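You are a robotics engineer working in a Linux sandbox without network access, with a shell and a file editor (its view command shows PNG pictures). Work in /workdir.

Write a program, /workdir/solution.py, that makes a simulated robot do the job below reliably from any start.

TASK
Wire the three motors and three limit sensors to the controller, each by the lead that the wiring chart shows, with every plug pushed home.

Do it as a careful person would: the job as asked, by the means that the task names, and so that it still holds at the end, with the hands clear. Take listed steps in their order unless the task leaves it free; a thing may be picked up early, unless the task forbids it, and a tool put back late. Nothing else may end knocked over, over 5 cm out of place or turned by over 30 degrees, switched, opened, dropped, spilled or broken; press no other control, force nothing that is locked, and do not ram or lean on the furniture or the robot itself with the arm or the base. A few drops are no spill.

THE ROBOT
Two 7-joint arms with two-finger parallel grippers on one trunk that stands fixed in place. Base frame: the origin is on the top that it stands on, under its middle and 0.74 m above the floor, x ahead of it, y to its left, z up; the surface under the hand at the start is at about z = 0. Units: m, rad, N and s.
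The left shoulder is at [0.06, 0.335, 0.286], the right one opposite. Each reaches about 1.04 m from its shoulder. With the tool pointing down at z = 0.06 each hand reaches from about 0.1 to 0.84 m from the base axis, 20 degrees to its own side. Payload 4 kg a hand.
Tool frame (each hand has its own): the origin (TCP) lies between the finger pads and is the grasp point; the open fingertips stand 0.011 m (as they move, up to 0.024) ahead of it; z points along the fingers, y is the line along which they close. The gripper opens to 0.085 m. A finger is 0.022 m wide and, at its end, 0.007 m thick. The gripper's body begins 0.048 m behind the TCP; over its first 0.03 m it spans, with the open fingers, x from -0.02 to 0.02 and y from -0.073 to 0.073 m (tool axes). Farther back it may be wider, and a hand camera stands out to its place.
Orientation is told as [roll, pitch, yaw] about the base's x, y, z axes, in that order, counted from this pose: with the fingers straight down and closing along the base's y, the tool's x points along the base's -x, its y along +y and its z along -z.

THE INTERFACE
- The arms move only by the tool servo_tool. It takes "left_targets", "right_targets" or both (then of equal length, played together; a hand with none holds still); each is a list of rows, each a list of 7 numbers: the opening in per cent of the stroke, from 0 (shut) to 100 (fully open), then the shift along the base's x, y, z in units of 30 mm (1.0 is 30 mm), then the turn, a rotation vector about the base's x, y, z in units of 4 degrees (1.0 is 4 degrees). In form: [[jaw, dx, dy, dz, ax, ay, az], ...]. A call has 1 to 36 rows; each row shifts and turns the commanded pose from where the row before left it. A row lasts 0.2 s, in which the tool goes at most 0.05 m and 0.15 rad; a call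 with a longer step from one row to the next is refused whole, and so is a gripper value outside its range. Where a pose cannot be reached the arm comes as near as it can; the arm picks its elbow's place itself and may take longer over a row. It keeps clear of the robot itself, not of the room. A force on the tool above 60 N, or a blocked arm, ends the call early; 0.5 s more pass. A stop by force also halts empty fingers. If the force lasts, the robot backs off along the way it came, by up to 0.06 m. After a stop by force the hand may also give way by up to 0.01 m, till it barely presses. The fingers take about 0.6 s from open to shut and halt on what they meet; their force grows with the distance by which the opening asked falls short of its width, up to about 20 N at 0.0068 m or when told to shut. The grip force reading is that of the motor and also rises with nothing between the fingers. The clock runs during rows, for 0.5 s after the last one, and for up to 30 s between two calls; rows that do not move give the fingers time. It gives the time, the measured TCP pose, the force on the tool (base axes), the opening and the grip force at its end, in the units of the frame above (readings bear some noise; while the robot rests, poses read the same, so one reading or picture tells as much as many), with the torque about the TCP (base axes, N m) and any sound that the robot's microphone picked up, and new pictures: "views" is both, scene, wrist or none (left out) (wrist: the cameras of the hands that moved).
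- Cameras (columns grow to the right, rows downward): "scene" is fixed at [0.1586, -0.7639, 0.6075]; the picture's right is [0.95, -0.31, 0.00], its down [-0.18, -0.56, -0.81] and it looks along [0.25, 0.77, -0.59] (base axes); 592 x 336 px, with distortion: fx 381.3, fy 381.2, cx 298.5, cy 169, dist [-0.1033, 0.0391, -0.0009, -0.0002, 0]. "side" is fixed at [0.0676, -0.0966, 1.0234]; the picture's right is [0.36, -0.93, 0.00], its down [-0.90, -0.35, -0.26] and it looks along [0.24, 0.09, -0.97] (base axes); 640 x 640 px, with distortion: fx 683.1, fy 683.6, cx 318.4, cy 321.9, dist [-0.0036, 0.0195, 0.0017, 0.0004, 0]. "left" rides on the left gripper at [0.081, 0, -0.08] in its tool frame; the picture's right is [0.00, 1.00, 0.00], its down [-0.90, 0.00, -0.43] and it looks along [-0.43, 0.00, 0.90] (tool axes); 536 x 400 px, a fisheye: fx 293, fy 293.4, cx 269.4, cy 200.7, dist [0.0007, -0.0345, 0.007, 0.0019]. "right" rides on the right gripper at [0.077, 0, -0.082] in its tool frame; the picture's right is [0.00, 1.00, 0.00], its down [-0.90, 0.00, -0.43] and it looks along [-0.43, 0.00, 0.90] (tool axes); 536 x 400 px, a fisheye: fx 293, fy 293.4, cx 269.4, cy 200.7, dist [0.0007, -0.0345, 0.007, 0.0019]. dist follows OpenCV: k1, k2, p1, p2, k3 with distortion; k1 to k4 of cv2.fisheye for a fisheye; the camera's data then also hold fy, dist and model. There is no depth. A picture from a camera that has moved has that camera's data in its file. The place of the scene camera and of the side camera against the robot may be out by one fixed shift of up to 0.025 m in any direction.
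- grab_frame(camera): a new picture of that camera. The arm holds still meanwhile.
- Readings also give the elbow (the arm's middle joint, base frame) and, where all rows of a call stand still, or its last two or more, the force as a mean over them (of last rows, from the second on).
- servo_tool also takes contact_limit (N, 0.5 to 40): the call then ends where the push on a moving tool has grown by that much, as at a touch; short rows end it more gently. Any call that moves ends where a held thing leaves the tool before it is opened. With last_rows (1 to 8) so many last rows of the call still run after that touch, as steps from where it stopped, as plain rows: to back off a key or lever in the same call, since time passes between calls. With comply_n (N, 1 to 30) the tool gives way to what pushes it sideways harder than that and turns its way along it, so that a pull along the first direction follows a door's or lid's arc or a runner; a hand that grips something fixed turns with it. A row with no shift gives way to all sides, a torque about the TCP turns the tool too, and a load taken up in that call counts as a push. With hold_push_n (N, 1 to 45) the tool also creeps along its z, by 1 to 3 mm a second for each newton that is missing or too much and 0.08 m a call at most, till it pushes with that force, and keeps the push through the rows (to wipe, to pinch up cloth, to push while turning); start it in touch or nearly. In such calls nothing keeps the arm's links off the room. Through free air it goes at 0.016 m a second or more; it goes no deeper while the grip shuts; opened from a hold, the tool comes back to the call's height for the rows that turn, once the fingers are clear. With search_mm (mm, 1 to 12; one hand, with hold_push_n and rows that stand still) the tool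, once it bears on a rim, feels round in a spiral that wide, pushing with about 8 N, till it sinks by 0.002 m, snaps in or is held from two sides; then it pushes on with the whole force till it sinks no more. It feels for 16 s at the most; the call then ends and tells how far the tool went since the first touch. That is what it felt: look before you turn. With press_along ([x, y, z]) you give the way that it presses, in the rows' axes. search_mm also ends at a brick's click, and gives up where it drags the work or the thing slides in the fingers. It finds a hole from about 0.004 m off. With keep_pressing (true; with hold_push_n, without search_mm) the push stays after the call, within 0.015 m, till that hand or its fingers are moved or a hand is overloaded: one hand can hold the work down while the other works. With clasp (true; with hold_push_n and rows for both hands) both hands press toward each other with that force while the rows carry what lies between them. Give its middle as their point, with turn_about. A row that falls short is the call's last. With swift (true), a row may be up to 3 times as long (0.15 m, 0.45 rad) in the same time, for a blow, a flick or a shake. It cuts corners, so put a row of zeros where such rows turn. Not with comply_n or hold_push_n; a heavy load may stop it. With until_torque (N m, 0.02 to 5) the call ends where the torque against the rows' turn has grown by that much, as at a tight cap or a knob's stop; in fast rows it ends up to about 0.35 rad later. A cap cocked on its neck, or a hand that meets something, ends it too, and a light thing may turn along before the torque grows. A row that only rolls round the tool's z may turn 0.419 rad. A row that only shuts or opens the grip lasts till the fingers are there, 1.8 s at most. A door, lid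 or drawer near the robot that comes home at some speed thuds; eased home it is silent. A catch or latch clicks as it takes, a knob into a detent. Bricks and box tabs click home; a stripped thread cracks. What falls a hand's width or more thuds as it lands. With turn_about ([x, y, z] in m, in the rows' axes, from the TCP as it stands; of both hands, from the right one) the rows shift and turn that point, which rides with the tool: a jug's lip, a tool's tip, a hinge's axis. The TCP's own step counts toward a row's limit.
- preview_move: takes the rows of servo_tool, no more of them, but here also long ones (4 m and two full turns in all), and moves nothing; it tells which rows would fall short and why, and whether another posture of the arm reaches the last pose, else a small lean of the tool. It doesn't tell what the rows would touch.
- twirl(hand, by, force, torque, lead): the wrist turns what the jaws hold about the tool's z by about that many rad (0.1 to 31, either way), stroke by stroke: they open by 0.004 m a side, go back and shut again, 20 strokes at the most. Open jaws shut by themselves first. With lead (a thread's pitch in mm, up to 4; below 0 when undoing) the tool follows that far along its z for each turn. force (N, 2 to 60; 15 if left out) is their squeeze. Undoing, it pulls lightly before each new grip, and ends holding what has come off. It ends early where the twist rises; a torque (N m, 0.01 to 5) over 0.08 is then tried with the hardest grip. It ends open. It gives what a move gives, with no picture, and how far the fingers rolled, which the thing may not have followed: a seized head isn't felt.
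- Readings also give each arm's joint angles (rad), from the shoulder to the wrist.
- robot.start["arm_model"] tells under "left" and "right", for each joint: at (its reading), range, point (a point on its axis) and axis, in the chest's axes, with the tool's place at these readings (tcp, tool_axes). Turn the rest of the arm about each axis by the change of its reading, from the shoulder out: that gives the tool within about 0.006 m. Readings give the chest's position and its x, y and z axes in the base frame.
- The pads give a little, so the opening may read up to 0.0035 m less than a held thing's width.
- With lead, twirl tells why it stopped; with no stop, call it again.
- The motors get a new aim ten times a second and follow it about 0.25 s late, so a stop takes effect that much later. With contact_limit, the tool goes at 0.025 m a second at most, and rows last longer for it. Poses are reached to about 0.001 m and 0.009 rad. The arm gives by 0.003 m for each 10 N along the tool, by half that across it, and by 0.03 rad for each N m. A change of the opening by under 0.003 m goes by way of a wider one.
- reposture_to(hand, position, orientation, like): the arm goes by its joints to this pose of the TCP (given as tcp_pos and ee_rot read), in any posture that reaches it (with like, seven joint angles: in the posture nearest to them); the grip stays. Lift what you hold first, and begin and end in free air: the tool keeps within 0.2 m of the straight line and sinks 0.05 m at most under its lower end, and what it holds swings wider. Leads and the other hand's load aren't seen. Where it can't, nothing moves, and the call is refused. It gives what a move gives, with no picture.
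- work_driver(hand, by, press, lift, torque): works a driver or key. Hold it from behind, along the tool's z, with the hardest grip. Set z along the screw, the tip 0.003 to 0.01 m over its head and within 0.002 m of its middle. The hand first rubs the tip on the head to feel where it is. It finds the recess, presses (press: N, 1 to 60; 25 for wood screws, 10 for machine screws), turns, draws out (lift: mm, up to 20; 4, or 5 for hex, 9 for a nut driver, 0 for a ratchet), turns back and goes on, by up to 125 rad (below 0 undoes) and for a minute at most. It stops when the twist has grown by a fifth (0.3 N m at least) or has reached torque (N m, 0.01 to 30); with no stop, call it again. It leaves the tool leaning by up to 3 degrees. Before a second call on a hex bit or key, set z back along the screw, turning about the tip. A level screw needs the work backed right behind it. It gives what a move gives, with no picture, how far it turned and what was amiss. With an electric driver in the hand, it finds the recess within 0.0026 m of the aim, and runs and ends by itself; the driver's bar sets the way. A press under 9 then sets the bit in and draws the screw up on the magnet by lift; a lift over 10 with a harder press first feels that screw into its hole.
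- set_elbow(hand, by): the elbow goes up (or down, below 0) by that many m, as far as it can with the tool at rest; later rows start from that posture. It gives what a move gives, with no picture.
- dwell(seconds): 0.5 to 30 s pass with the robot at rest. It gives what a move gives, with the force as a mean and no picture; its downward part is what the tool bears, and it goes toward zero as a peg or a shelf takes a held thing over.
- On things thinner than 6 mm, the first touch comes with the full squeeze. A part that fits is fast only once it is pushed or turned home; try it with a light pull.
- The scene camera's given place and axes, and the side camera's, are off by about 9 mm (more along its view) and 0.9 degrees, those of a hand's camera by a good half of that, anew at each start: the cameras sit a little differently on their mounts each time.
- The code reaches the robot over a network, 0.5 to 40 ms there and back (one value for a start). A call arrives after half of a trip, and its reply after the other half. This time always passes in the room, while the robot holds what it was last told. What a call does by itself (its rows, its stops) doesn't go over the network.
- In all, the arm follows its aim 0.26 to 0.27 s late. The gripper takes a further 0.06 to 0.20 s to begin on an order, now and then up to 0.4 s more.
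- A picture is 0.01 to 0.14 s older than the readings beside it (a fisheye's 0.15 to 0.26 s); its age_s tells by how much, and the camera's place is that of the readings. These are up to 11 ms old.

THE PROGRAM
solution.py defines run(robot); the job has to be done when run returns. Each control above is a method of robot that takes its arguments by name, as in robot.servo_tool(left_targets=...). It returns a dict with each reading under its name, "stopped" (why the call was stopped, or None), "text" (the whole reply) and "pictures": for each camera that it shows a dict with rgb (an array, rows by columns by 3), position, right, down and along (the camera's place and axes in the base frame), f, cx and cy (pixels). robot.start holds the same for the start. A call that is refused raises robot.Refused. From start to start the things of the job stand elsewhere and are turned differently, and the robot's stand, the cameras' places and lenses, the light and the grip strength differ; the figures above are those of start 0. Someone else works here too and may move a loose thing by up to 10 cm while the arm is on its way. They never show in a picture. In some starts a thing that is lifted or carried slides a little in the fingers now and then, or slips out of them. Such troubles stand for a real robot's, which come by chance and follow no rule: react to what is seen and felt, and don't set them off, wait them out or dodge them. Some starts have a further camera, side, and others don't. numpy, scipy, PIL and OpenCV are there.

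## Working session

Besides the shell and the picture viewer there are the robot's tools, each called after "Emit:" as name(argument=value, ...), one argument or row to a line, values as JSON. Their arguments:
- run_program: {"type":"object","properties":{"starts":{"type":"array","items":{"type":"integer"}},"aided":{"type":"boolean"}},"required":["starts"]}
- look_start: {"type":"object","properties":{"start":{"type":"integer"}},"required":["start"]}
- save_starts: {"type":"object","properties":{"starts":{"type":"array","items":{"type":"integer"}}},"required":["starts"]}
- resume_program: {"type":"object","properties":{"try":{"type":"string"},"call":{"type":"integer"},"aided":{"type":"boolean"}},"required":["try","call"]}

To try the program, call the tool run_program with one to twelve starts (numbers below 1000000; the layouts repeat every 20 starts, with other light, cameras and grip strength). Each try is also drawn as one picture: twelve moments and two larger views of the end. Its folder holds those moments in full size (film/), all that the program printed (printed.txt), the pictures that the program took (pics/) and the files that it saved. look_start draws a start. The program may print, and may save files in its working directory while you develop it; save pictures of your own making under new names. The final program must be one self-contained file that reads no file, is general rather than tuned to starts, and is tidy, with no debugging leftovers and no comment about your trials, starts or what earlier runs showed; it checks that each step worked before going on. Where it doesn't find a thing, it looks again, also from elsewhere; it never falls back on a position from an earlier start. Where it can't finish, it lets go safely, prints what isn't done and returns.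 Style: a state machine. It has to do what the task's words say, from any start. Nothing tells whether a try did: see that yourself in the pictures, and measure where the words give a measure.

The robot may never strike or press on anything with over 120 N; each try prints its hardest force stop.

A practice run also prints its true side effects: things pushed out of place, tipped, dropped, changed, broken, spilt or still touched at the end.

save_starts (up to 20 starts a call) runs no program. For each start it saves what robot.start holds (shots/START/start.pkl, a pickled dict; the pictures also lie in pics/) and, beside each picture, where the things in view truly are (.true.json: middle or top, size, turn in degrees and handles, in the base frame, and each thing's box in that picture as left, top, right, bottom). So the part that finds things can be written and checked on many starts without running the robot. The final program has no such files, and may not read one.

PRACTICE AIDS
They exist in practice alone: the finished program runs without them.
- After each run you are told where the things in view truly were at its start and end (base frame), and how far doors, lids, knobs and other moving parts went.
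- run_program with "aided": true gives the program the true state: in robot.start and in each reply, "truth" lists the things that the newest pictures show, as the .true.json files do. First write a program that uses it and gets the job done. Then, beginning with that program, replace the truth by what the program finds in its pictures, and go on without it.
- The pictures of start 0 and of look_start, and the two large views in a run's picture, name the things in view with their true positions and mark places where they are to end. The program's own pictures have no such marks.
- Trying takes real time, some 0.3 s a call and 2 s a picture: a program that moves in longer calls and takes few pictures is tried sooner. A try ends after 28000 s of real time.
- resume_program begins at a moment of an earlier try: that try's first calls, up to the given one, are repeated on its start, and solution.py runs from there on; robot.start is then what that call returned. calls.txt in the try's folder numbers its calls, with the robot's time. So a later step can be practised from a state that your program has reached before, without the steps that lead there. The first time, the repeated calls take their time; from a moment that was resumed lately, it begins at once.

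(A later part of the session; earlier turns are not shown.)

```bash
cd /workdir && cat src/80_job.py
```

```text
# ---------------------------------------------------------------- the state machine

class State(Enum):
    (FIND_DEVICES, CALIBRATE, READ_CHART, SURVEY, CHOOSE, RAKE, APPROACH, GRASP, PUT_DOWN, CARRY, INSERT,
     PUSH_HOME, RELEASE, VERIFY, RECOVER, PARK, DONE) = range(17)


class Wiring:
    """Each state is a method of the same name, which returns the next state or raises a Hitch."""
    MOST_HITCHES, MOST_PUSHES = 60, 2
    LEEWAY = 0.011          # the fingers open by so much to let go
    SHORT = 0.0009          # a plug that is seen to stand out farther is pushed again

    def __init__(self, robot):
        self.readings = dict(robot.start)
        self.left, self.right = (Hand(robot, name, self.readings) for name in HANDS)
        self.left.other, self.right.other = self.right, self.left
        self.hand = self.right                  # the one at work; the other one is parked
        self.first_views = [self.left.view(), self.right.view()]
        between = (self.left.pose.p + self.right.pose.p) / 2
        self.set_room(0.45, between[1], max(self.left.pose.p[1], self.left.arm.shoulder[1]) + 0.08)      # till more is seen
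        self.bench = self.plan = None
        self.grip = None                        # the held plug's pose in the tool frame
        self.gaps, self.doubts = {}, []         # by socket, as seen since something was last moved; sockets to look at
        self.hitches, self.pushes = Counter(), Counter()

    def run(self, state):
        while state is not State.DONE:
            try:
                dbg("STATE", state.name)  #DEV
                state = getattr(self, state.name.lower())()
            except Hitch as hitch:
                print(f"{state.name}: {hitch}")
                state = self.after_hitch(state)
        missing = [socket.name for socket in SOCKETS if not self.is_home(socket)]
        print(f"Not done: no plug is known to be home in {', '.join(missing)}." if missing else "All twelve plugs are home.")

    def after_hitch(self, state):
        self.hitches[state] += 1
        if state is State.PARK:
            return State.DONE
        if self.bench is None:
            return state if self.hitches[state] < 3 else State.PARK
        if sum(self.hitches.values()) > self.MOST_HITCHES:
            return State.PARK
        if state is State.PUT_DOWN and self.plan.move.cost == np.inf:
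            self.grip = None
        return State.SURVEY if state is State.RECOVER else State.RECOVER

    # ---- what the states share

    @property
    def plug(self):
        return self.plan.move.plug

    def is_home(self, socket):
        gap = self.gaps.get(socket)
        return gap is not None and gap < (self.SHORT if self.pushes[socket] < self.MOST_PUSHES else 2 * self.SHORT)

    def set_room(self, face, middle, edge):
        columns = [hand.arm.shoulder[:2] for hand in (self.left, self.right)]
        self.room = self.left.room = self.right.room = Room(face, middle, edge, columns)

    def use(self, hand):
        if hand is not self.hand:
            self.hand.park()
            self.hand = hand
        return hand

    def look_from(self, *poses, opening=STROKE / 3):
        """A view from the first of these poses that a hand can reach, or None."""
        for hand, pose in product((self.hand, self.hand.other), poses):
            if hand.ways([pose], opening) and self.use(hand).go_to([pose], opening):
                return hand.look()
        return None

    def fail(self, reason, times=1):
        """Notes where the plug in work gave trouble, and ends the step."""
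        self.bench.note_trouble(self.plug, times)
        raise Hitch(f"{self.plug.colour} plug: {reason}")

    def hover(self, distance):
        grasp = self.plan.grasp
        if not self.use(self.plan.hand).go_to([backed(grasp.pose, distance)] + self.plan.poses[1:], grasp.opening):
            self.fail("the arm finds no way to it")

    def measure_grip(self, spread, doubt):
        """Finds the plug between the fingers. Tells whether it is still there."""
        sight, kind = Sight(self.hand.look(), self.room), self.plug.kind
        if self.hand.width < 0.008:
            return False
        pose, score = fit_plug([sight], self.plug.colour, kind, self.hand.pose @ self.grip,
                               [spread, 0.0006, spread, 0, 30 * spread, 0.01], [doubt, 0.001, doubt, 1, 50 * doubt, 0.02])
        grip = self.hand.pose.inverse() @ pose
        dbg("grip", round(score, 2), self.hand.width, "change", six(self.grip.inverse() @ grip), "is", six(Pose(-FINGERTIP * EZ, TOOL_DOWN).inverse() @ grip), sights=[sight], plug=self.plug._replace(pose=pose))  #DEV
        if score > 0.35:
            self.grip = grip
        return score > 0.35

    def path_to(self, goal):
        """The hand's poses that take the held plug to above a goal."""
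        path = carry_path(self.hand.pose @ self.grip, goal, self.plan.move.pivot, self.room.face)
        return [pose @ self.grip.inverse() for pose in path]

    def haul(self, poses):
        """Carries the plug; slowly, and stopping at a pull, where its lead may be caught."""
        guard = {"contact_limit": 4} if self.bench.may_snag(self.plug.colour) else {}
        try:
            self.hand.move(*poses, step=0.025, **guard)
        except Hitch as hitch:
            self.fail(hitch)
        dbg("hauled", guard, self.hand.width, self.readings[self.hand.name + "_wrist_force"])  #DEV

    def tip(self, share=1.0):
        """A pose on the held plug's metal tip, in the tool frame."""
        return self.grip @ Pose((BODY_LENGTH / 2 + share * self.plug.kind.tip_length) * EX, np.eye(3))

    def depth(self):
        """How far the held plug's tip is beyond the sockets' plane."""
        return (self.hand.row.inverse() @ self.hand.pose @ self.tip()).p[0]

    def inserted(self, depth, pitch=0.0):
        """The hand's pose with the plug's tip so deep in its socket (or before it, below 0)."""
        return self.hand.row @ Pose([depth, self.plan.move.socket.offset, -SOCKET_PLAY], turn(1, pitch)) @ self.tip().inverse()

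    def find_refuge(self, rolls):
        """Makes a place near by the held plug's goal, at one of these rolls. Tells whether there is one."""
        hand = self.hand
        for place, roll in product(self.bench.refuges(self.plan.move, hand.pose @ self.grip), rolls):
            goal = Pose(place.p, place.R @ turn(0, roll))
            poses = [hand.pose, *self.path_to(goal), self.set_down(goal)]
            if np.isfinite(hand.strain(hand.q[None], poses, hand.width)[0]):
                self.plan = self.plan._replace(move=self.plan.move._replace(cost=np.inf, goal=goal, socket=None))
                return True
        return False

    def set_down(self, goal):
        """The hand's pose with the plug just above a goal, and the fingers clear of the table."""
        pose = goal.shifted(0.002 * EZ) @ self.grip.inverse()
        return pose.shifted(max(0.003 - lowest_point(pose, self.plug.kind.width + self.LEEWAY), 0) * EZ)

    def let_go(self):
        """Opens the fingers a little and backs away."""
        self.hand.glide(opening=min(self.hand.width + self.LEEWAY, STROKE), rest=4)
        self.grip = None
        self.hand.move(backed(self.hand.pose, 0.035))

    def seat_gap(self, sight, socket):
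        """How far the socket's plug stands out from home; None where it is not seen there."""
        home, colour = seat(self.hand.row, socket), self.bench.chart[socket.line]
        pose, score = fit_plug([sight], colour, socket.kind, home, [0.003, 0.0006, 0, 0, 0, 0.01], [0.02, 0.001, 1, 1, 1, 0.02])
        dbg("seat", socket.name, round(score, 2), six(home.inverse() @ pose), sights=[sight], plug=Plug(colour, socket.kind, pose))  #DEV
        return home.p[0] - pose.p[0] if score > 0.4 else None

    # ---- the states that get ready

    def find_devices(self):
        """Looks for the row of devices from where the hands start, and if need be from places between them."""
        rows = [find_row(view) for view in self.first_views]
        for aside in (0, 0.12, -0.12, 0.25, -0.25):
            if max(rows)[0] < 0.7:
                view = self.look_from(hand_pose([0.42, self.room.middle + aside, 0.34]), opening=STROKE)
                rows += [find_row(view)] if view else []
        score, face, middle = max(rows)
        if score < 0.62:
            raise Hitch("the controller is not to be seen")
        edge = find_table_edge(self.first_views[0], (face, middle)) or middle + ROW_SPAN[1] + 0.1
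        dbg("row", score, face, middle, edge)  #DEV
        self.set_room(face, middle, edge)
        self.left.parked, self.right.parked = self.left.q, self.right.q
        self.hand = self.left if middle > 0.1 else self.right
        return State.CALIBRATE

    def calibrate(self):
        """Each hand looks at the sockets from three sides."""
        room = self.room
        for hand in [hand for hand in (self.hand.other, self.hand) if hand.row is None]:
            y, pictures = np.clip(0.3 * hand.arm.shoulder[1], room.middle - 0.22, room.middle + 0.2), []
            for back, turned in ((0.06, 35), (0.08, 22), (0.05, 15)):
                poses = [hand_pose([room.face - back, y - 0.04 * side, 0.08 + 0.02 * abs(side)], side * turned * DEG, 12 * DEG)
                         for side in (-1, 0, 1)]
                if hand.row is None and self.use(hand).go_to(poses, STROKE):
                    pictures += [hand.look(pose).picture for pose in poses]
                    hand.row, hand.mount = calibrate(pictures, room) or (None, hand.mount)
            if hand.row is None:
                raise Hitch(f"the {hand.name} camera does not make out the sockets")
            dbg("calibrated", hand.name, six(hand.row), six(hand.mount))  #DEV
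        self.set_room(*self.hand.row.p[:2], room.edge)
        return State.READ_CHART

    def read_chart(self):
        for back, aside, height, tilt in ((0.02, 0, 0.2, 30), (0, 0.02, 0.33, 10), (0.03, 0.02, 0.25, 35)):
            pose = hand_pose([self.room.face - back, self.room.middle + aside, height], 0, tilt * DEG)
            view = self.look_from(pose, opening=STROKE)
            chart = view and read_chart(view, self.room)
            if chart:
                print("The chart shows:", ", ".join(f"{s.name} {chart[s.line]}" for s in SOCKETS if not s.on_controller))
                self.bench = Bench(self.room, chart)
                return State.SURVEY
        raise Hitch("the chart cannot be read")

    # ---- the states that decide

    def survey(self):
        """Looks at the leads from above, and from elsewhere while some are missing."""
        room, bench, table = self.room, self.bench, None
        if not bench.wanted():
            self.doubts = [socket for socket in SOCKETS if socket not in self.gaps]
            return State.VERIFY if self.doubts else State.PARK
        sought = bench.wanted()
        for back, aside, height in ((0.17, 0, 0.35), (0.12, 0.17, 0.22), (0.12, -0.17, 0.22), (0.24, 0.15, 0.3), (0.24, -0.15, 0.3)):
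            place = [room.face - back, room.middle + aside, height]
            view = sought and self.look_from(*[hand_pose(place, yaw * DEG) for yaw in (0, 15, -15)])
            if view:
                sight = Sight(view, room)
                table = table or Table(sight)
                table.add(sight, {colour: bench.kinds[colour] for colour in sought})
                bench.update(table)
                dbg("survey", [(c[0], round(arc_lengths(l.line)[-1], 2), sum(p is not None for p in l.plugs), "".join(o[0] for o in l.covers)) for c, l in bench.leads.items()], survey=sight, leads=bench.leads.values())  #DEV
                self.doubts = [socket for socket in SOCKETS if socket not in self.gaps
                               and table.shows_plug(bench.chart[socket.line], seat(room.row, socket)) != (socket in room.filled)]
                if self.doubts:
                    return State.VERIFY
                sought = bench.missing()
        if table is None:
            raise Hitch("neither hand gets a view of the table")
        return State.CHOOSE

    def choose(self):
        self.plan = self.bench.next_plan((self.hand, self.hand.other))
        if self.plan is None:
            self.bench.note_impasse()
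            self.gaps, self.doubts = {}, SOCKETS
            return State.VERIFY
        dbg("plan", self.plan.hand.name, round(self.plan.cost, 1), plan=self.plan)  #DEV
        return State.RAKE if isinstance(self.plan.move, Stroke) else State.APPROACH

    def verify(self):
        """Looks at the sockets in doubt from near by, and takes up a plug that is not quite home."""
        room, bench = self.room, self.bench
        for socket, yaw in product(self.doubts, (0, 25, -25)):
            if self.is_home(socket) or (yaw and socket not in room.filled and self.gaps.get(socket) is None):
                continue
            group = SOCKETS[SOCKETS.index(socket) // 3 * 3:][:3]
            place = seat(room.row, socket if yaw else group[1]).p + [-0.02, 0, 0.1]
            view = self.look_from(hand_pose(place, yaw * DEG, 10 * DEG), opening=STROKE)
            for other in [other for other in group if view and not self.is_home(other)]:
                gap = self.seat_gap(Sight(view, room), other)
                if gap is not None or other is socket:
                    self.gaps[other] = self.gaps.get(other) if gap is None else gap
        for socket in self.doubts:
            if self.gaps.setdefault(socket, None) is None and socket in room.filled:
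                print(f"{socket.name}: its plug has come out")
                room.filled.remove(socket)
        room.filled |= {socket for socket, gap in self.gaps.items() if gap is not None}
        for socket, gap in self.gaps.items():
            if gap is not None and gap >= self.SHORT and self.pushes[socket] < self.MOST_PUSHES:
                self.pushes[socket] += 1
                room.filled.remove(socket)
                self.plan = bench.plan_push(socket, gap, (self.hand, self.hand.other))
                if self.plan:
                    self.gaps = {}
                    return State.APPROACH
                room.filled.add(socket)
        return State.SURVEY

    # ---- the states that handle a lead

    def rake(self):
        """Sets the shut fingers down behind a cable and draws it aside."""
        hand, (above, down, end, _) = self.use(self.plan.hand), self.plan.poses
        self.bench.shifts[self.plan.move.colour] += 1
        self.gaps = {}
        if not hand.go_to(self.plan.poses, 0):
            raise Hitch("the arm finds no way to the cable")
        hand.move(backed(down, 0.02), rest=2)
        hand.settle(backed(down, 0.02), 0.001)
        touched = hand.glide(down.shifted(-0.002 * EZ), step=0.0025, contact_limit=2.5)
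        dbg("rake down", touched, six(down.inverse() @ hand.pose), lowest_point(hand.pose, 0), self.readings[hand.name + "_wrist_force"])  #DEV
        hand.glide(hand.pose.shifted(end.p - down.p), step=0.012, hold_push_n=2, press_along=[0, 0, -1])
        dbg("raked", six(end.inverse() @ hand.pose), self.readings[hand.name + "_wrist_force"])  #DEV
        hand.move(hand.pose.shifted(0.05 * EZ))
        return State.SURVEY

    def approach(self):
        """Looks at the plug from two heights, and fits the grasp to what is seen. It may lie propped on a cable."""
        sights = []
        for distance, spread in ((FAR_HOVER, [0.004, 0.004, 0, 0, 0, 0.1]), (NEAR_HOVER, [0.003, 0.003, 0.002, 0.05, 0.06, 0.08])):
            self.hover(distance)
            sights.append(Sight(self.hand.look(), self.room))
            pose, score = fit_plug(sights, self.plug.colour, self.plug.kind, self.plug.pose, spread)
            if score < 0.65:
                loose = fit_plug(sights, self.plug.colour, self.plug.kind, pose, [0.005, 0.005, 0.008, 0.2, 0.3, 0.15], rounds=12)
                dbg("loose", round(score, 2), round(loose[1], 2), six(loose[0]))  #DEV
                if loose[1] > score + 0.1 and loose[0].p[2] > 0.004:
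                    pose, score = loose
            dbg("close", round(score, 2), six(self.plug.pose.inverse() @ pose), six(pose), sights=sights, plug=self.plug._replace(pose=pose))  #DEV
            if score < 0.42:
                self.fail("it is not where it was seen")
            move = self.plan.move._replace(plug=self.plug._replace(pose=pose))
            plan = self.bench.plan_move(move, grasps(move.plug, sights[0], self.room), [self.hand])
            if plan is None:
                self.fail("there is no way to take it as it lies", 2)
            self.plan = plan
        return State.GRASP

    def grasp(self):
        hand, grasp, kind, pose = self.hand, self.plan.grasp, self.plug.kind, laid(self.plug)
        self.gaps = {}
        self.hover(NEAR_HOVER)
        hand.settle(backed(grasp.pose, NEAR_HOVER), 0.0008)
        touched = hand.glide(grasp.pose, step=0.0028, rest=1, contact_limit=4)
        dbg("down", round(grasp.cost, 1), grasp.opening, six(pose.inverse() @ grasp.pose @ Pose(FINGERTIP * EZ, TOOL_DOWN)), "err", six(grasp.pose.inverse() @ hand.pose), "low", lowest_point(hand.pose, hand.width), bool(touched))  #DEV
        if touched and hand.pose.apply(FINGERTIP * EZ)[2] > pose.p[2] + kind.height / 2 - 0.002:
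            self.fail("something is in the fingers' way")
        hand.glide(opening=0, rest=3)
        local = hand.pose.inverse() @ pose
        self.grip = Pose(local.p * [1, 0, 1], turn(1, np.arctan2(-local.R[2, 0], local.R[0, 0])))
        dbg("shut", hand.width, self.readings[hand.name + "_wrist_force"], self.readings[hand.name + "_gripper_force"])  #DEV
        if not kind.height - 0.002 < hand.width < kind.width + 0.0022 or not self.measure_grip(0.0015, 0.001):
            self.let_go()
            self.fail("the fingers did not take it squarely")
        if kind is BLADE and hand.width < (kind.width + kind.height) / 2 and not is_seated(self.plan.move):
            print(f"The {self.plug.colour} plug lies on its side, and is tipped over.")
            roll = 50 * DEG * (-1) ** self.bench.shifts[self.plug.colour]
            return State.PUT_DOWN if self.find_refuge((roll, -roll)) else State.RECOVER
        if self.plan.move.socket is None:
            return State.PUT_DOWN
        return State.PUSH_HOME if is_seated(self.plan.move) else State.CARRY

    def put_down(self):
        hand, goal = self.hand, self.plan.move.goal
        self.bench.shifts[self.plug.colour] += 1
        down = self.set_down(goal)
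        self.haul(self.path_to(goal) + [down.shifted(0.015 * EZ)])
        hand.glide(down, step=0.003, contact_limit=3)
        self.let_go()
        return State.SURVEY

    def carry(self):
        self.haul(self.path_to(self.inserted(-0.007) @ self.grip))
        if not self.measure_grip(0.003, 0.002):
            self.fail("it has left the fingers")
        return State.INSERT

    def insert(self):
        """Presses the plug's tip into the opening, feeling for it. The push tips the hand forward a little."""
        hand, kind = self.hand, self.plug.kind
        for search in (4, 6, 8):
            home = self.inserted(kind.tip_length)
            if self.room.hand_gap(home.p, home.R, kind.width) < 0.001:
                break
            hand.move(self.inserted(-0.005, -1.5 * DEG))
            hand.settle(self.inserted(-0.004, -1.5 * DEG), 0.0007)
            aim = hand.pose  #DEV
            hand.glide(rest=5, hold_push_n=14, press_along=hand.row.R[:, 0].tolist(), search_mm=search)
            dbg("pressed", "snap" in self.readings["text"], "depth", round(self.depth() * 1000, 1), "moved", six(Pose(hand.pose.p - aim.p, hand.pose.R @ aim.R.T)), self.readings[hand.name + "_wrist_force"])  #DEV
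            if not self.measure_grip(0.003, 0.003):
                break
            if self.depth() > 0.003:
                return State.PUSH_HOME
            hand.move(hand.pose.shifted(-(self.depth() + 0.008) * EX))
        self.fail("it does not go in")

    def push_home(self):
        """Straightens the plug about its tip, and rocks it a little while pushing so that it cannot jam."""
        hand, pivot, along = self.hand, self.tip(0.5), self.hand.row.R[:, 0].tolist()
        poses = [Pose((hand.pose @ pivot).p, hand.row.R @ turn(1, pitch * DEG)) @ pivot.inverse()
                 for pitch in (0, 0, 0, 0, 1.5, 1.5, -3, -3, -3, 0)]
        dbg("straighten", round(self.depth() * 1000, 1), six(hand.pose.inverse() @ poses[0]))  #DEV
        hand.glide(poses[0], step=0.002, rest=1)
        dbg("straight", round(self.depth() * 1000, 1), self.readings[self.hand.name + "_wrist_force"])  #DEV
        hand.glide(*poses[1:], rest=2, hold_push_n=19, press_along=along)
        dbg("pushed", round(self.depth() * 1000, 1), six(self.hand.pose), self.readings[self.hand.name + "_wrist_force"])  #DEV
        hand.glide(rest=4, hold_push_n=1, press_along=along)
        dbg("eased", round(self.depth() * 1000, 1), six(self.hand.pose), self.readings[self.hand.name + "_wrist_force"])  #DEV
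        return State.RELEASE

    def release(self):
        socket = self.plan.move.socket
        self.let_go()
        self.room.filled.add(socket)
        gap = self.seat_gap(Sight(self.hand.look(), self.room), socket)
        if gap is None or gap >= self.SHORT:
            self.bench.failures[self.plug.colour] += 1
            self.doubts = [socket]
            return State.VERIFY
        print(f"{socket.name}: {self.plug.colour} plug in")
        return State.SURVEY

    # ---- the states that wind up

    def recover(self):
        """Gets the hand empty and up. A plug that is still held is laid down near by."""
        hand = self.hand
        if self.grip is not None and hand.width > 0.008:
            hand.glide(hand.pose.shifted(min(self.room.face - 0.035 - (hand.pose @ self.grip).p[0], 0) * EX))
            if self.find_refuge((0,)):
                return State.PUT_DOWN
        if hand.opening == 0:
            self.let_go()
        hand.glide(backed(hand.pose, max(0.1 - hand.pose.p[2], 0)))
        return State.SURVEY

    def park(self):
        if self.hand.opening == 0:
            self.let_go()
        self.hand.park()
        return State.DONE


def run(robot):
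    Wiring(robot).run(State.FIND_DEVICES)
```

```bash
cd /workdir && cat src/10_head.py src/50_arm.py src/60_hand.py
```

```text
"""Wires three motors and three limit sensors to the controller, as the wiring chart shows.

The hand cameras are calibrated on the sockets and the chart is read. Then one plug after the
other is found, picked up, measured in the fingers, pushed home and checked. A plug that cannot
be taken where it lies is first moved to a better place. Lengths are in m, angles in rad.
"""
from collections import Counter, namedtuple
from enum import Enum
from itertools import permutations, product

import cv2
import numpy as np
from scipy.ndimage import maximum_filter1d
from scipy.optimize import least_squares
from scipy.sparse import csr_matrix
from scipy.sparse.csgraph import dijkstra
from scipy.spatial import cKDTree
from scipy.spatial.transform import Rotation

DEG = np.pi / 180
EX, EY, EZ = np.eye(3)
HANDS = ("left", "right")

# The two kinds of plug: a coloured body with a metal tip in front and a black boot behind.
PlugKind = namedtuple("PlugKind", "width height tip_length cable")
BLADE = PlugKind(width=0.018, height=0.016, tip_length=0.013, cable=0.006)
PIN = PlugKind(width=0.014, height=0.014, tip_length=0.010, cable=0.0045)
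BODY_LENGTH, BOOT_LENGTH, CABLE_LENGTH = 0.032, 0.010, 0.35
BOOT_WIDTHS = (0.0098, 0.0066)
TINTS = {"red": (2, 0.62), "yellow": (46, 0.75), "green": (131, 0.54), "blue": (222, 0.62), "purple": (279, 0.45)}
COLOURS = (*TINTS, "white")     # a tint is a hue in degrees and a saturation

# The sockets lie in one upright plane that faces the robot. Offsets run along y from the
# controller's middle; greys are those of the face, the rim and the opening; line is the chart's.
Socket = namedtuple("Socket", "name offset kind greys line on_controller")
MOTOR_GREYS, CONTROLLER_GREYS, SENSOR_GREYS = (40, 110, 27), (68, 135, 32), (140, 140, 45)
SOCKETS = (
    [Socket(f"{a} MOTOR", 0.297 - 0.066 * i, BLADE, MOTOR_GREYS, i, False) for i, a in enumerate("XYZ")]
    + [Socket(f"MOTORS {a}", 0.1 - 0.04 * i, BLADE, CONTROLLER_GREYS, i, True) for i, a in enumerate("XYZ")]
    + [Socket(f"LIMITS {a}", -0.02 - 0.04 * i, PIN, CONTROLLER_GREYS, 3 + i, True) for i, a in enumerate("XYZ")]
    + [Socket(f"{a} LIMIT", -0.167 - 0.06 * i, PIN, SENSOR_GREYS, 3 + i, False) for i, a in enumerate("XYZ")]
)
SOCKET_HEIGHT, DEVICE_HEIGHT, DEVICE_DEPTH = 0.033, 0.078, 0.06
SOCKET_PLAY = 0.0007        # a plug rests so far below its opening's middle
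ROW_SPAN = (-0.312, 0.327)
CHART_FOOT, CHART_LEAN = 0.083, 30 * DEG        # the chart's board stands behind the devices
CHART_TOP_LINE, CHART_PITCH = 0.253, 0.0315     # measured up along the board

STROKE = 0.085
FINGER_THICKNESS, FINGER_WIDTH = 0.007, 0.022
FINGERTIP = 0.0238          # ahead of the TCP, at the openings that the plugs need
TOOL_DOWN = np.diag([-1.0, 1.0, -1.0])
JOINT_SPEED = 0.35          # rad/s, when the arm goes by its joints


# ---------------------------------------------------------------- geometry

def turn(axis, angle):
    """Rotation matrices about a base axis (0, 1 or 2), for one angle or an array of them."""
    c, s = np.cos(angle), np.sin(angle)
    i, j = (axis + 1) % 3, (axis + 2) % 3
    m = np.zeros(np.shape(angle) + (3, 3))
    m[..., axis, axis], m[..., i, i], m[..., j, j], m[..., j, i], m[..., i, j] = 1, c, c, s, -s
    return m


def attitude(yaw=0.0, pitch=0.0, roll=0.0):
    return turn(2, yaw) @ turn(1, pitch) @ turn(0, roll)


def rotvec(matrix):
    return Rotation.from_matrix(matrix).as_rotvec()


def from_rotvec(vector):
    return Rotation.from_rotvec(vector).as_matrix()


def wrap(angle):
    return (angle + np.pi) % (2 * np.pi) - np.pi


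def norm(v):
    return np.linalg.norm(v, axis=-1)


def ramp(value, start, end):
    """0 up to the start, 1 from the end on."""
    return np.clip((value - start) / (end - start), 0, 1)


def unit(v):
    return v / np.maximum(norm(v), 1e-12)[..., None]


class Pose:
    """A place p and axes R (columns)."""

    def __init__(self, p, R):
        self.p, self.R = np.array(p, float), np.array(R, float)

    def __matmul__(self, other):
        return Pose(self.p + self.R @ other.p, self.R @ other.R)

    def inverse(self):
        return Pose(-self.R.T @ self.p, self.R.T)

    def shifted(self, shift):
        return Pose(self.p + shift, self.R)

    def apply(self, points):
        return np.asarray(points) @ self.R.T + self.p

    @property
    def yaw(self):
        return np.arctan2(self.R[1, 0], self.R[0, 0])


def hand_pose(p, yaw=0.0, tilt=0.0, roll=0.0):
    """The fingers point down, and by tilt ahead; the camera trails behind."""
    return Pose(p, attitude(yaw, -tilt, roll) @ TOOL_DOWN)


def seat(row, socket):
    """The pose of a plug that is home in a socket."""
    return row @ Pose([-BODY_LENGTH / 2, socket.offset, 0], np.eye(3))


class View:
    """One picture of a hand camera (a fisheye) with the pose it was taken from."""

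    def __init__(self, picture, pose=None):
        self.picture, self.rgb = picture, np.ascontiguousarray(picture["rgb"][..., :3])
        self.pose = pose or self.stated_pose(picture)
        self.focal = np.array([picture["f"], picture.get("fy", picture["f"])])
        self.centre = np.array([picture["cx"], picture["cy"]])
        self.lens = np.r_[np.asarray(picture["dist"], float)[3::-1], 1.0]

    @staticmethod
    def stated_pose(picture):
        u, _, v = np.linalg.svd(np.array([picture["right"], picture["down"], picture["along"]]).T)
        return Pose(picture["position"], u @ v)

    def project(self, points):
        q = (np.asarray(points) - self.pose.p) @ self.pose.R
        r = np.hypot(q[..., 0], q[..., 1]) + 1e-12
        angle = np.minimum(np.arctan2(r, q[..., 2]), 1.6)
        return q[..., :2] * (angle * np.polyval(self.lens, angle ** 2) / r)[..., None] * self.focal + self.centre

    def rays(self, pixels):
        m = (np.asarray(pixels, float) - self.centre) / self.focal
        angle = d = norm(m) + 1e-12
        for _ in range(6):
            angle = d / np.polyval(self.lens, angle ** 2)
        return np.concatenate([m * (np.sin(angle) / d)[..., None], np.cos(angle)[..., None]], -1) @ self.pose.R.T

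    def on_level(self, pixels, z):
        rays = self.rays(pixels)
        return self.pose.p + rays * ((z - self.pose.p[2]) / np.minimum(rays[..., 2], -1e-3))[..., None]

    def inside(self, pixels, border=4):
        height, width = self.rgb.shape[:2]
        u, v = pixels[..., 0], pixels[..., 1]
        return ((u > border) & (u < width - border) & (v > border) & (v < height - border)
                & (norm((pixels - self.centre) / self.focal) < 1.01))

    def sample(self, points, image=None):
        """The image's values where a 2-D array of points is seen."""
        pixels = self.project(points).astype(np.float32)
        return cv2.remap(self.rgb if image is None else image, pixels[..., 0], pixels[..., 1], cv2.INTER_LINEAR)


def grid(origin, across, down, columns, rows):
    return (np.asarray(origin, float) + np.arange(columns)[None, :, None] * across
            + np.arange(rows)[:, None, None] * down)


def best_match(scores):
    """Column and row (with fractions) and height of the highest score; None at the border."""
    row, column = np.unravel_index(scores.argmax(), scores.shape)
    if not (0 < row < scores.shape[0] - 1 and 0 < column < scores.shape[1] - 1):
        return None

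    def vertex(a, b, c):
        return (a - c) / (2 * (a - 2 * b + c) - 1e-9)
    return (column + vertex(*scores[row, column - 1:column + 2]),
            row + vertex(*scores[row - 1:row + 2, column]), scores[row, column])


def correlate(image, template):
    return cv2.matchTemplate(image.astype(np.float32), template.astype(np.float32), cv2.TM_CCOEFF_NORMED)
# ---------------------------------------------------------------- the arms and the room

def hand_outline(opening):
    """Points on the fingers and their links, in the tool frame."""
    heights, known = [0.0, 0.016, 0.032, 0.039, 0.046, 0.054, 0.062, 0.072, 0.083, 0.094], [0, 0.032, 0.046, 0.072, 0.094]
    half_x = np.interp(heights, [0.03, 0.05, 0.07], [FINGER_WIDTH / 2, 0.014, 0.02])
    half_y = np.interp(heights, known, np.array([FINGER_THICKNESS, 0.015, 0.032, 0.057, 0.064])
                       + np.array([1, 1, 1, 0.15, 0.15]) * opening / 2)
    return np.array([[i * x, j * y, FINGERTIP - h] for x, y, h in zip(half_x, half_y, heights)
                     for i in (-1, 0, 1) for j in (-1, 0, 1)])


def zyz_angles(R):
    """Both sets of z-y-z angles of rotation matrices: (2, n, 3)."""
    first = np.stack([np.arctan2(R[:, 1, 2], R[:, 0, 2]), np.arccos(np.clip(R[:, 2, 2], -1, 1)),
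                      np.arctan2(R[:, 2, 1], -R[:, 2, 0])], -1)
    return np.array([first, first * [1, -1, 1] + [np.pi, 0, np.pi]])


def steps(start, goals, shift=0.04, angle=0.13):
    """Poses at short steps along straight lines through the goals."""
    poses = []
    for goal in goals:
        d, w = goal.p - start.p, rotvec(goal.R @ start.R.T)
        count = int(max(norm(d) / shift, norm(w) / angle)) + 1
        poses += [Pose(start.p + d * k / count, from_rotvec(w * k / count) @ start.R) for k in range(1, count + 1)]
        start = goal
    return poses


class Arm:
    """The kinematics of one arm, for many postures at once."""
    # Balls (x, y, z, radius in the tool frame) round the gripper's body, the wrist and the cameras.
    HAND_BALLS = np.array([[0, 0, -0.1, 0.045], [0, 0, -0.16, 0.052], [0, 0, -0.23, 0.06],
                           [0.08, 0, -0.09, 0.028], [0.055, 0, -0.16, 0.048]])
    UPPER_ARM, FOREARM = ((0.35, 0.05), (0.7, 0.058), (1.0, 0.072)), ((0.35, 0.055), (0.7, 0.055), (1.0, 0.065))

    def __init__(self, model, chest):
        self.at, self.limits = np.array(model["at"]), np.array(model["range"]).T
        self.points, self.axes = chest.apply(model["point"]), unit(np.array(model["axis"]) @ chest.R.T)
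        self.crosses = np.array([np.cross(np.eye(3), axis) for axis in self.axes])
        self.tool = chest @ Pose(model["tcp"], np.array(model["tool_axes"]).T)
        points, axes, tcp, self.upright_tool = self.chain(np.zeros(7))
        self.signs = np.sign(axes[np.arange(7), [2, 1] * 3 + [2]])
        self.shoulder = points[1]
        self.lengths = np.diff([points[1, 2], points[3, 2], points[5, 2], tcp[2]])

    def chain(self, q):
        """The joints' points and axes and the tool's place and axes."""
        R, shift, points, axes = np.broadcast_to(np.eye(3), q.shape[:-1] + (3, 3)), 0.0, [], []
        for i, cross in enumerate(self.crosses):
            points.append(R @ self.points[i] + shift)
            axes.append(R @ self.axes[i])
            angle = (q[..., i] - self.at[i])[..., None, None]
            R = R @ (np.eye(3) + np.sin(angle) * cross + (1 - np.cos(angle)) * (cross @ cross))
            shift = points[-1] - R @ self.points[i]
        return np.stack(points, -2), np.stack(axes, -2), R @ self.tool.p + shift, R @ self.tool.R

    def follow(self, q, poses):
        """The postures that the servo's least joint motion leads to: (poses, n, 7)."""
        track = []
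        for pose in poses:
            points, axes, tcp, R = self.chain(q)
            jacobian = np.concatenate([np.cross(axes, tcp[:, None] - points), axes], -1)
            error = np.concatenate([pose.p - tcp, rotvec(pose.R @ R.swapaxes(1, 2))], -1)[..., None]
            q = q + (jacobian @ np.linalg.solve(jacobian.swapaxes(1, 2) @ jacobian + 1e-5 * np.eye(6), error))[..., 0]
            track.append(q)
        return np.array(track)

    def reaches(self, pose):
        """Whether the wrist is neither too near to the shoulder nor too far from it."""
        upper, fore, hand = self.lengths
        span = norm(pose.p - hand * pose.R[:, 2] - self.shoulder)
        return np.sqrt(upper ** 2 + fore ** 2 + 2 * upper * fore * np.cos(self.limits[1, 3] - 0.06)) < span < upper + fore - 0.02

    def postures(self, pose):
        """Postures that reach a pose, with the elbow at many places above the arm."""
        if not self.reaches(pose):
            return np.zeros((0, 7))
        upper, fore, hand = self.lengths
        span = pose.p - hand * pose.R[:, 2] - self.shoulder
        along = (upper ** 2 - fore ** 2 + span @ span) / (2 * norm(span))
        side = unit(np.cross(span, EZ))
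        swivel = np.arange(-85, 90, 10)[:, None] * DEG
        elbow = along * unit(span) + np.sqrt(upper ** 2 - along ** 2) * (
            np.cos(swivel) * np.cross(side, unit(span)) + np.sin(swivel) * side)
        a, b = unit(elbow), unit(span - elbow)
        hinge = unit(np.cross(a, b))
        shoulders = zyz_angles(np.stack([np.cross(hinge, a), hinge, a], -1))
        wrists = zyz_angles(np.stack([np.cross(hinge, b), hinge, b], 1) @ pose.R @ self.upright_tool.T)
        bend = np.arccos(np.sum(a * b, -1))[:, None]
        q = np.concatenate([np.hstack([s, bend, w]) for s in shoulders for w in wrists]) * self.signs
        q = wrap(self.follow(wrap(q), [pose] * 3)[-1])
        return q[self.slack(q) > 0]

    def slack(self, q):
        """How far the joints are from their ends, less a margin."""
        return (np.minimum(q - self.limits[0], self.limits[1] - q) * [1, 1, 1, 3, 1, 1, 1]).min(-1) - 0.1

    def balls(self, q):
        """Centres and radii of balls round the arm, and the tool's place and axes."""
        points, _, tcp, R = self.chain(q)
        shoulder, elbow, wrist = (points[..., i, :] for i in (1, 3, 5))
        centres = ([shoulder + f * (elbow - shoulder) for f, _ in self.UPPER_ARM]
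                   + [elbow + f * (wrist - elbow) for f, _ in self.FOREARM]
                   + [tcp + R @ ball[:3] for ball in self.HAND_BALLS])
        radii = [r for _, r in self.UPPER_ARM + self.FOREARM] + list(self.HAND_BALLS[:, 3])
        return np.stack(centres, -2), np.array(radii), tcp, R


class Room:
    """The things that the hands and arms keep clear of, as boxes."""

    def __init__(self, face, middle, edge, columns):
        self.face, self.middle, self.edge, self.columns = face, middle, edge, columns       # the arms stand on these
        self.row = Pose([face, middle, SOCKET_HEIGHT], np.eye(3))
        right, left = middle + np.array(ROW_SPAN)
        far = 9.0
        self.boxes = np.array([
            [[face, right, -far], [face + DEVICE_DEPTH, left, DEVICE_HEIGHT]],
            [[face + 0.016, right, -far], [face + DEVICE_DEPTH, left, 0.105]],     # shafts and plungers
            [[face + 0.075, -far, -far], [far, left, 0.1]],                        # the chart's foot
            [[face + 0.12, -far, -far], [far, left, 0.3]],
            [[face + 0.25, -far, -far], [far, far, far]],                          # the walls
            [[-far, edge, -far], [far, far, far]],
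            [[0.08, -far, -far], [far, right - 0.09, 0.04]],                       # other work on the table
            [[face + 0.03, -far, -far], [far, right - 0.07, 0.3]],
            [[-0.06, -0.04, -far], [0.06, 0.04, 1.1]],                             # the robot's mast
        ])
        self.filled = set()     # the sockets with a plug in them

    def distance(self, points):
        plugs = [[[self.face - 0.045, self.middle + s.offset - 0.009, -1], [self.face, self.middle + s.offset + 0.009, 0.041]]
                 for s in self.filled]
        boxes = np.concatenate([self.boxes, np.reshape(plugs, (-1, 2, 3))])
        beyond = np.maximum(boxes[:, 0] - points[..., None, :], points[..., None, :] - boxes[:, 1])
        return (norm(np.maximum(beyond, 0)) + np.minimum(beyond.max(-1), 0)).min(-1)

    def hand_gap(self, tcp, R, opening):
        """The room left round the fingers and their links."""
        return self.distance(tcp[..., None, :] + hand_outline(opening) @ R.swapaxes(-1, -2)).min(-1)
# ---------------------------------------------------------------- moving a hand

class Hitch(Exception):
    """A step did not go as planned."""


def raised(pose):
    """The pose, or one above it that is clear of the leads and the devices."""
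    return pose.shifted(max(0.17 - pose.p[2], 0) * EZ)


class Hand:
    """One arm with its gripper and camera. Both hands share the newest readings."""

    def __init__(self, robot, name, readings):
        self.robot, self.name, self.readings = robot, name, readings
        chest = Pose(readings["chest position"], np.array(readings["chest axes"]).T)
        self.arm = Arm(robot.start["arm_model"][name], chest)
        self.opening = min(self.width, STROKE)
        self.mount = Pose(np.zeros(3), np.eye(3))     # corrects the camera's stated pose
        self.row = None                               # the sockets' pose, as this camera has it
        self.parked = self.q                          # its posture while the other hand works
        self.other = self.room = None
        self.random = np.random.default_rng(0)

    @property
    def pose(self):
        roll, pitch, yaw = self.readings[self.name + "_ee_rot"]
        return Pose(self.readings[self.name + "_tcp_pos"], attitude(yaw, pitch, roll) @ TOOL_DOWN)

    @property
    def q(self):
        return np.array(self.readings[self.name + "_joint angles"])

    @property
    def width(self):
        return self.readings[self.name + "_gripper_width"]

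    def view(self):
        """The picture that came with the last move."""
        picture = self.readings["pictures"][self.name]
        return View(picture, View.stated_pose(picture) @ self.mount)

    def glide(self, *goals, opening=None, rest=0, step=0.04, **options):
        """Goes in straight lines through the goals and rests for some rows. Tells why it was stopped."""
        if opening is not None:
            self.opening = opening
        jaw, poses = 100 * self.opening / STROKE, [self.pose] + steps(self.pose, goals, step)
        rows = [[jaw, *(b.p - a.p) / 0.03, *rotvec(b.R @ a.R.T) / (4 * DEG)] for a, b in zip(poses, poses[1:])]
        rows = np.array(rows + [[jaw, 0, 0, 0, 0, 0, 0]] * rest, float).tolist()
        for first in range(0, len(rows), 36):
            self.readings.update(self.robot.servo_tool(**{self.name + "_targets": rows[first:first + 36]}, **options))
            if self.readings["stopped"]:
                break
        return self.readings["stopped"]

    def move(self, *goals, **options):
        """A glide through free air, which has to arrive."""
        stopped = self.glide(*goals, **options)
        if stopped or norm(self.pose.p - goals[-1].p) > 0.012 or norm(rotvec(self.pose.R @ goals[-1].R.T)) > 0.06:
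            raise Hitch(f"the {self.name} hand fell short ({stopped})")

    def settle(self, goal, tolerance):
        for _ in range(3):
            if norm(goal.p - self.pose.p) < tolerance:
                break
            self.move(Pose(self.pose.p + 0.85 * (goal.p - self.pose.p), goal.R), rest=1)

    def look(self, *goals, **options):
        stopped = self.glide(*goals, rest=4, views="wrist", **options)
        if stopped:
            raise Hitch(f"the {self.name} hand was stopped ({stopped})")
        return self.view()

    def gaps(self, q, opening):
        """The room left round the arm and round the fingers, in these postures."""
        centres, radii, tcp, R = self.arm.balls(q)
        others, other_radii, other_tcp, _ = self.other.arm.balls(self.other.parked)
        columns = [self.other.arm.shoulder * [1, 1, f] for f in (0.3, 0.65, 1.0)]
        others, other_radii = np.vstack([others, other_tcp, *columns]), np.r_[other_radii, 0.08, 0.06, 0.06, 0.07]
        to_other = norm(np.concatenate([centres, tcp[..., None, :]], -2)[..., None, :] - others) - other_radii
        to_other = (to_other.min(-1) - np.r_[radii, 0.07]).min(-1) - 0.02
        to_column = (norm(centres[..., 6:, :2] - self.arm.shoulder[:2]) - radii[6:] - 0.06
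                     + np.maximum(centres[..., 6:, 2] - self.arm.shoulder[2], 0)).min(-1)
        to_room = (np.minimum(self.room.distance(centres), centres[..., 2] - 0.02) - radii).min(-1)
        return np.minimum.reduce([to_other, to_column, to_room]), self.room.hand_gap(tcp, R, opening)

    def strain(self, q, poses, opening):
        """A cost for serving the poses from each of the postures q; infinite where it cannot be done."""
        track = np.concatenate([q[None], self.arm.follow(q, steps(poses[0], poses))])
        slack = self.arm.slack(track).min(0)
        fit = (slack > 0) & (abs(np.diff(track, axis=0)).max((0, 2)) < 0.4)
        cost = np.full(len(q), np.inf)
        if fit.any():
            gap = self.gaps(track[::2, fit], opening)[0].min(0)
            cost[fit] = np.where(gap > 0, 0.6 / (slack[fit] + 0.1) + 0.1 / (abs(gap) + 0.02), np.inf)
        return cost

    def ways(self, poses, opening):
        """Postures at the first pose from which the servo gets through all the poses: (cost, posture), best first."""
        if not all(self.arm.reaches(pose) for pose in poses):
            return []
        q = self.arm.postures(poses[0])
        if len(q) == 0:
            return []
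        cost = self.strain(q, poses, opening) + abs(q - self.q).max(-1) / JOINT_SPEED
        return [(cost[i], q[i]) for i in np.argsort(cost) if np.isfinite(cost[i])]

    def passable(self, track):
        """Which of these tracks of postures (steps, n, 7) keep clear, as far as their ends do."""
        tcp = self.arm.chain(track)[2]
        clear = tcp[..., 2].min(0) > np.minimum(tcp[0, :, 2], tcp[-1, :, 2]).clip(max=0.12) - 0.012
        for gap in self.gaps(track, STROKE / 2):
            ends = np.minimum(np.minimum(gap[0], gap[-1]), 0.02)
            clear &= (gap.min(0) > ends - 0.004)
        return clear & (self.arm.slack(track[1:]).min(0) > -0.05)

    def swings(self, start, goal):
        """Which of these straight ways in joint space the robot may take."""
        shares = np.linspace(0, 1, 13)[:, None, None]
        track = start + shares * (goal - start)
        tcp = self.arm.chain(track)[2]
        clear = ((norm(tcp - tcp[0] - shares * (tcp[-1] - tcp[0])).max(0) < 0.16)
                 & (tcp[..., 2].min(0) > np.minimum(tcp[0, :, 2], tcp[-1, :, 2]) - 0.035))
        if clear.any():
            clear[clear] = self.passable(track[:, clear])
        return clear

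    def route(self, goal):
        """Postures by which the arm gets to a posture; None where no way is found."""
        start = self.q[None]
        if self.swings(start, goal[None])[0]:
            return [goal]
        for spread in (0.15, 0.3, 0.6):
            via = start + self.random.uniform(0.1, 0.9, (500, 1)) * (goal - start) + spread * self.random.normal(size=(500, 7))
            via = via[self.arm.slack(via) > 0]
            via = via[(np.minimum(*self.gaps(via, STROKE)) > 0.02) & (self.arm.chain(via)[2][:, 2] > 0.12)]
            via = via[np.argsort(abs(via - start).max(-1) + abs(via - goal).max(-1))[:150]]
            early, late = self.swings(start, via), self.swings(via, goal[None])
            if (early & late).any():
                return [via[early & late][0], goal]
            pairs = np.reshape(list(product(via[early][:12], via[late][:12])), (-1, 2, 7))
            pairs = pairs[self.swings(pairs[:, 0], pairs[:, 1])]
            if len(pairs):
                return [*pairs[0], goal]
        return None

    def travel(self, poses, opening):
        """Goes to the first pose, in a posture from which the servo gets through the others. Tells whether it could."""
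        ways = self.ways(poses, opening)
        for goals in ([poses[0]], [raised(self.pose), raised(poses[0]), poses[0]]) if ways else ():
            track = np.concatenate([self.q[None, None], self.arm.follow(self.q[None], steps(self.pose, goals))])
            if (abs(np.diff(track, axis=0)).max() < 0.4 and self.passable(track)[0]
                    and self.strain(track[-1], poses, opening)[0] < ways[0][0]):
                self.move(*goals, opening=opening)
                return True
        for _, goal in ways[:5]:
            route = self.route(goal)
            if route and self.opening > STROKE / 2 > opening:
                self.glide(opening=opening, rest=1)
            if route and all(map(self.reposture, route)):
                self.move(poses[0], opening=opening)
                return True
        return False

    def go_to(self, poses, opening):
        """Travels to the first of the poses; where that is cramped, by way of the free air before the robot."""
        if self.travel(poses, opening):
            return True
        for x, share in ((0.42, 0.3), (0.35, -0.2), (0.45, -0.6)):
            stage = Pose([x, share * self.arm.shoulder[1], 0.3], poses[0].R)
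            if self.travel([stage, raised(poses[0]), *poses], opening):
                self.move(raised(poses[0]), poses[0])
                return True
        return False

    def reposture(self, q):
        """Goes to a posture by the joints. Tells whether the robot took the order."""
        _, _, tcp, R = self.arm.chain(q)
        angles = Rotation.from_matrix(R @ TOOL_DOWN).as_euler("xyz")
        try:
            self.readings.update(self.robot.reposture_to(hand=self.name, position=tcp.tolist(),
                                                         orientation=angles.tolist(), like=q.tolist()))
        except self.robot.Refused:
            return False
        if self.readings["stopped"]:
            raise Hitch(f"the {self.name} arm was stopped ({self.readings['stopped']})")
        return True

    def park(self):
        """Goes up and out of the other hand's way."""
        side = min(0.9 * self.arm.shoulder[1], self.room.edge - 0.2)
        places = [(0.3, 0.58, 25), (0.42, 0.55, 12), (0.42, 0.46, 12)]
        if side < 0.8 * self.arm.shoulder[1] and side > 0:      # too near to the wall to lean back
            del places[0]
        if not any(self.go_to([hand_pose([x, side, z], yaw * DEG, tilt * DEG)], self.opening)
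                   for (x, z, tilt), yaw in product(places, (0, 40, -40))):
            raise Hitch(f"the {self.name} arm finds no way to its rest")
        self.parked = self.q
```

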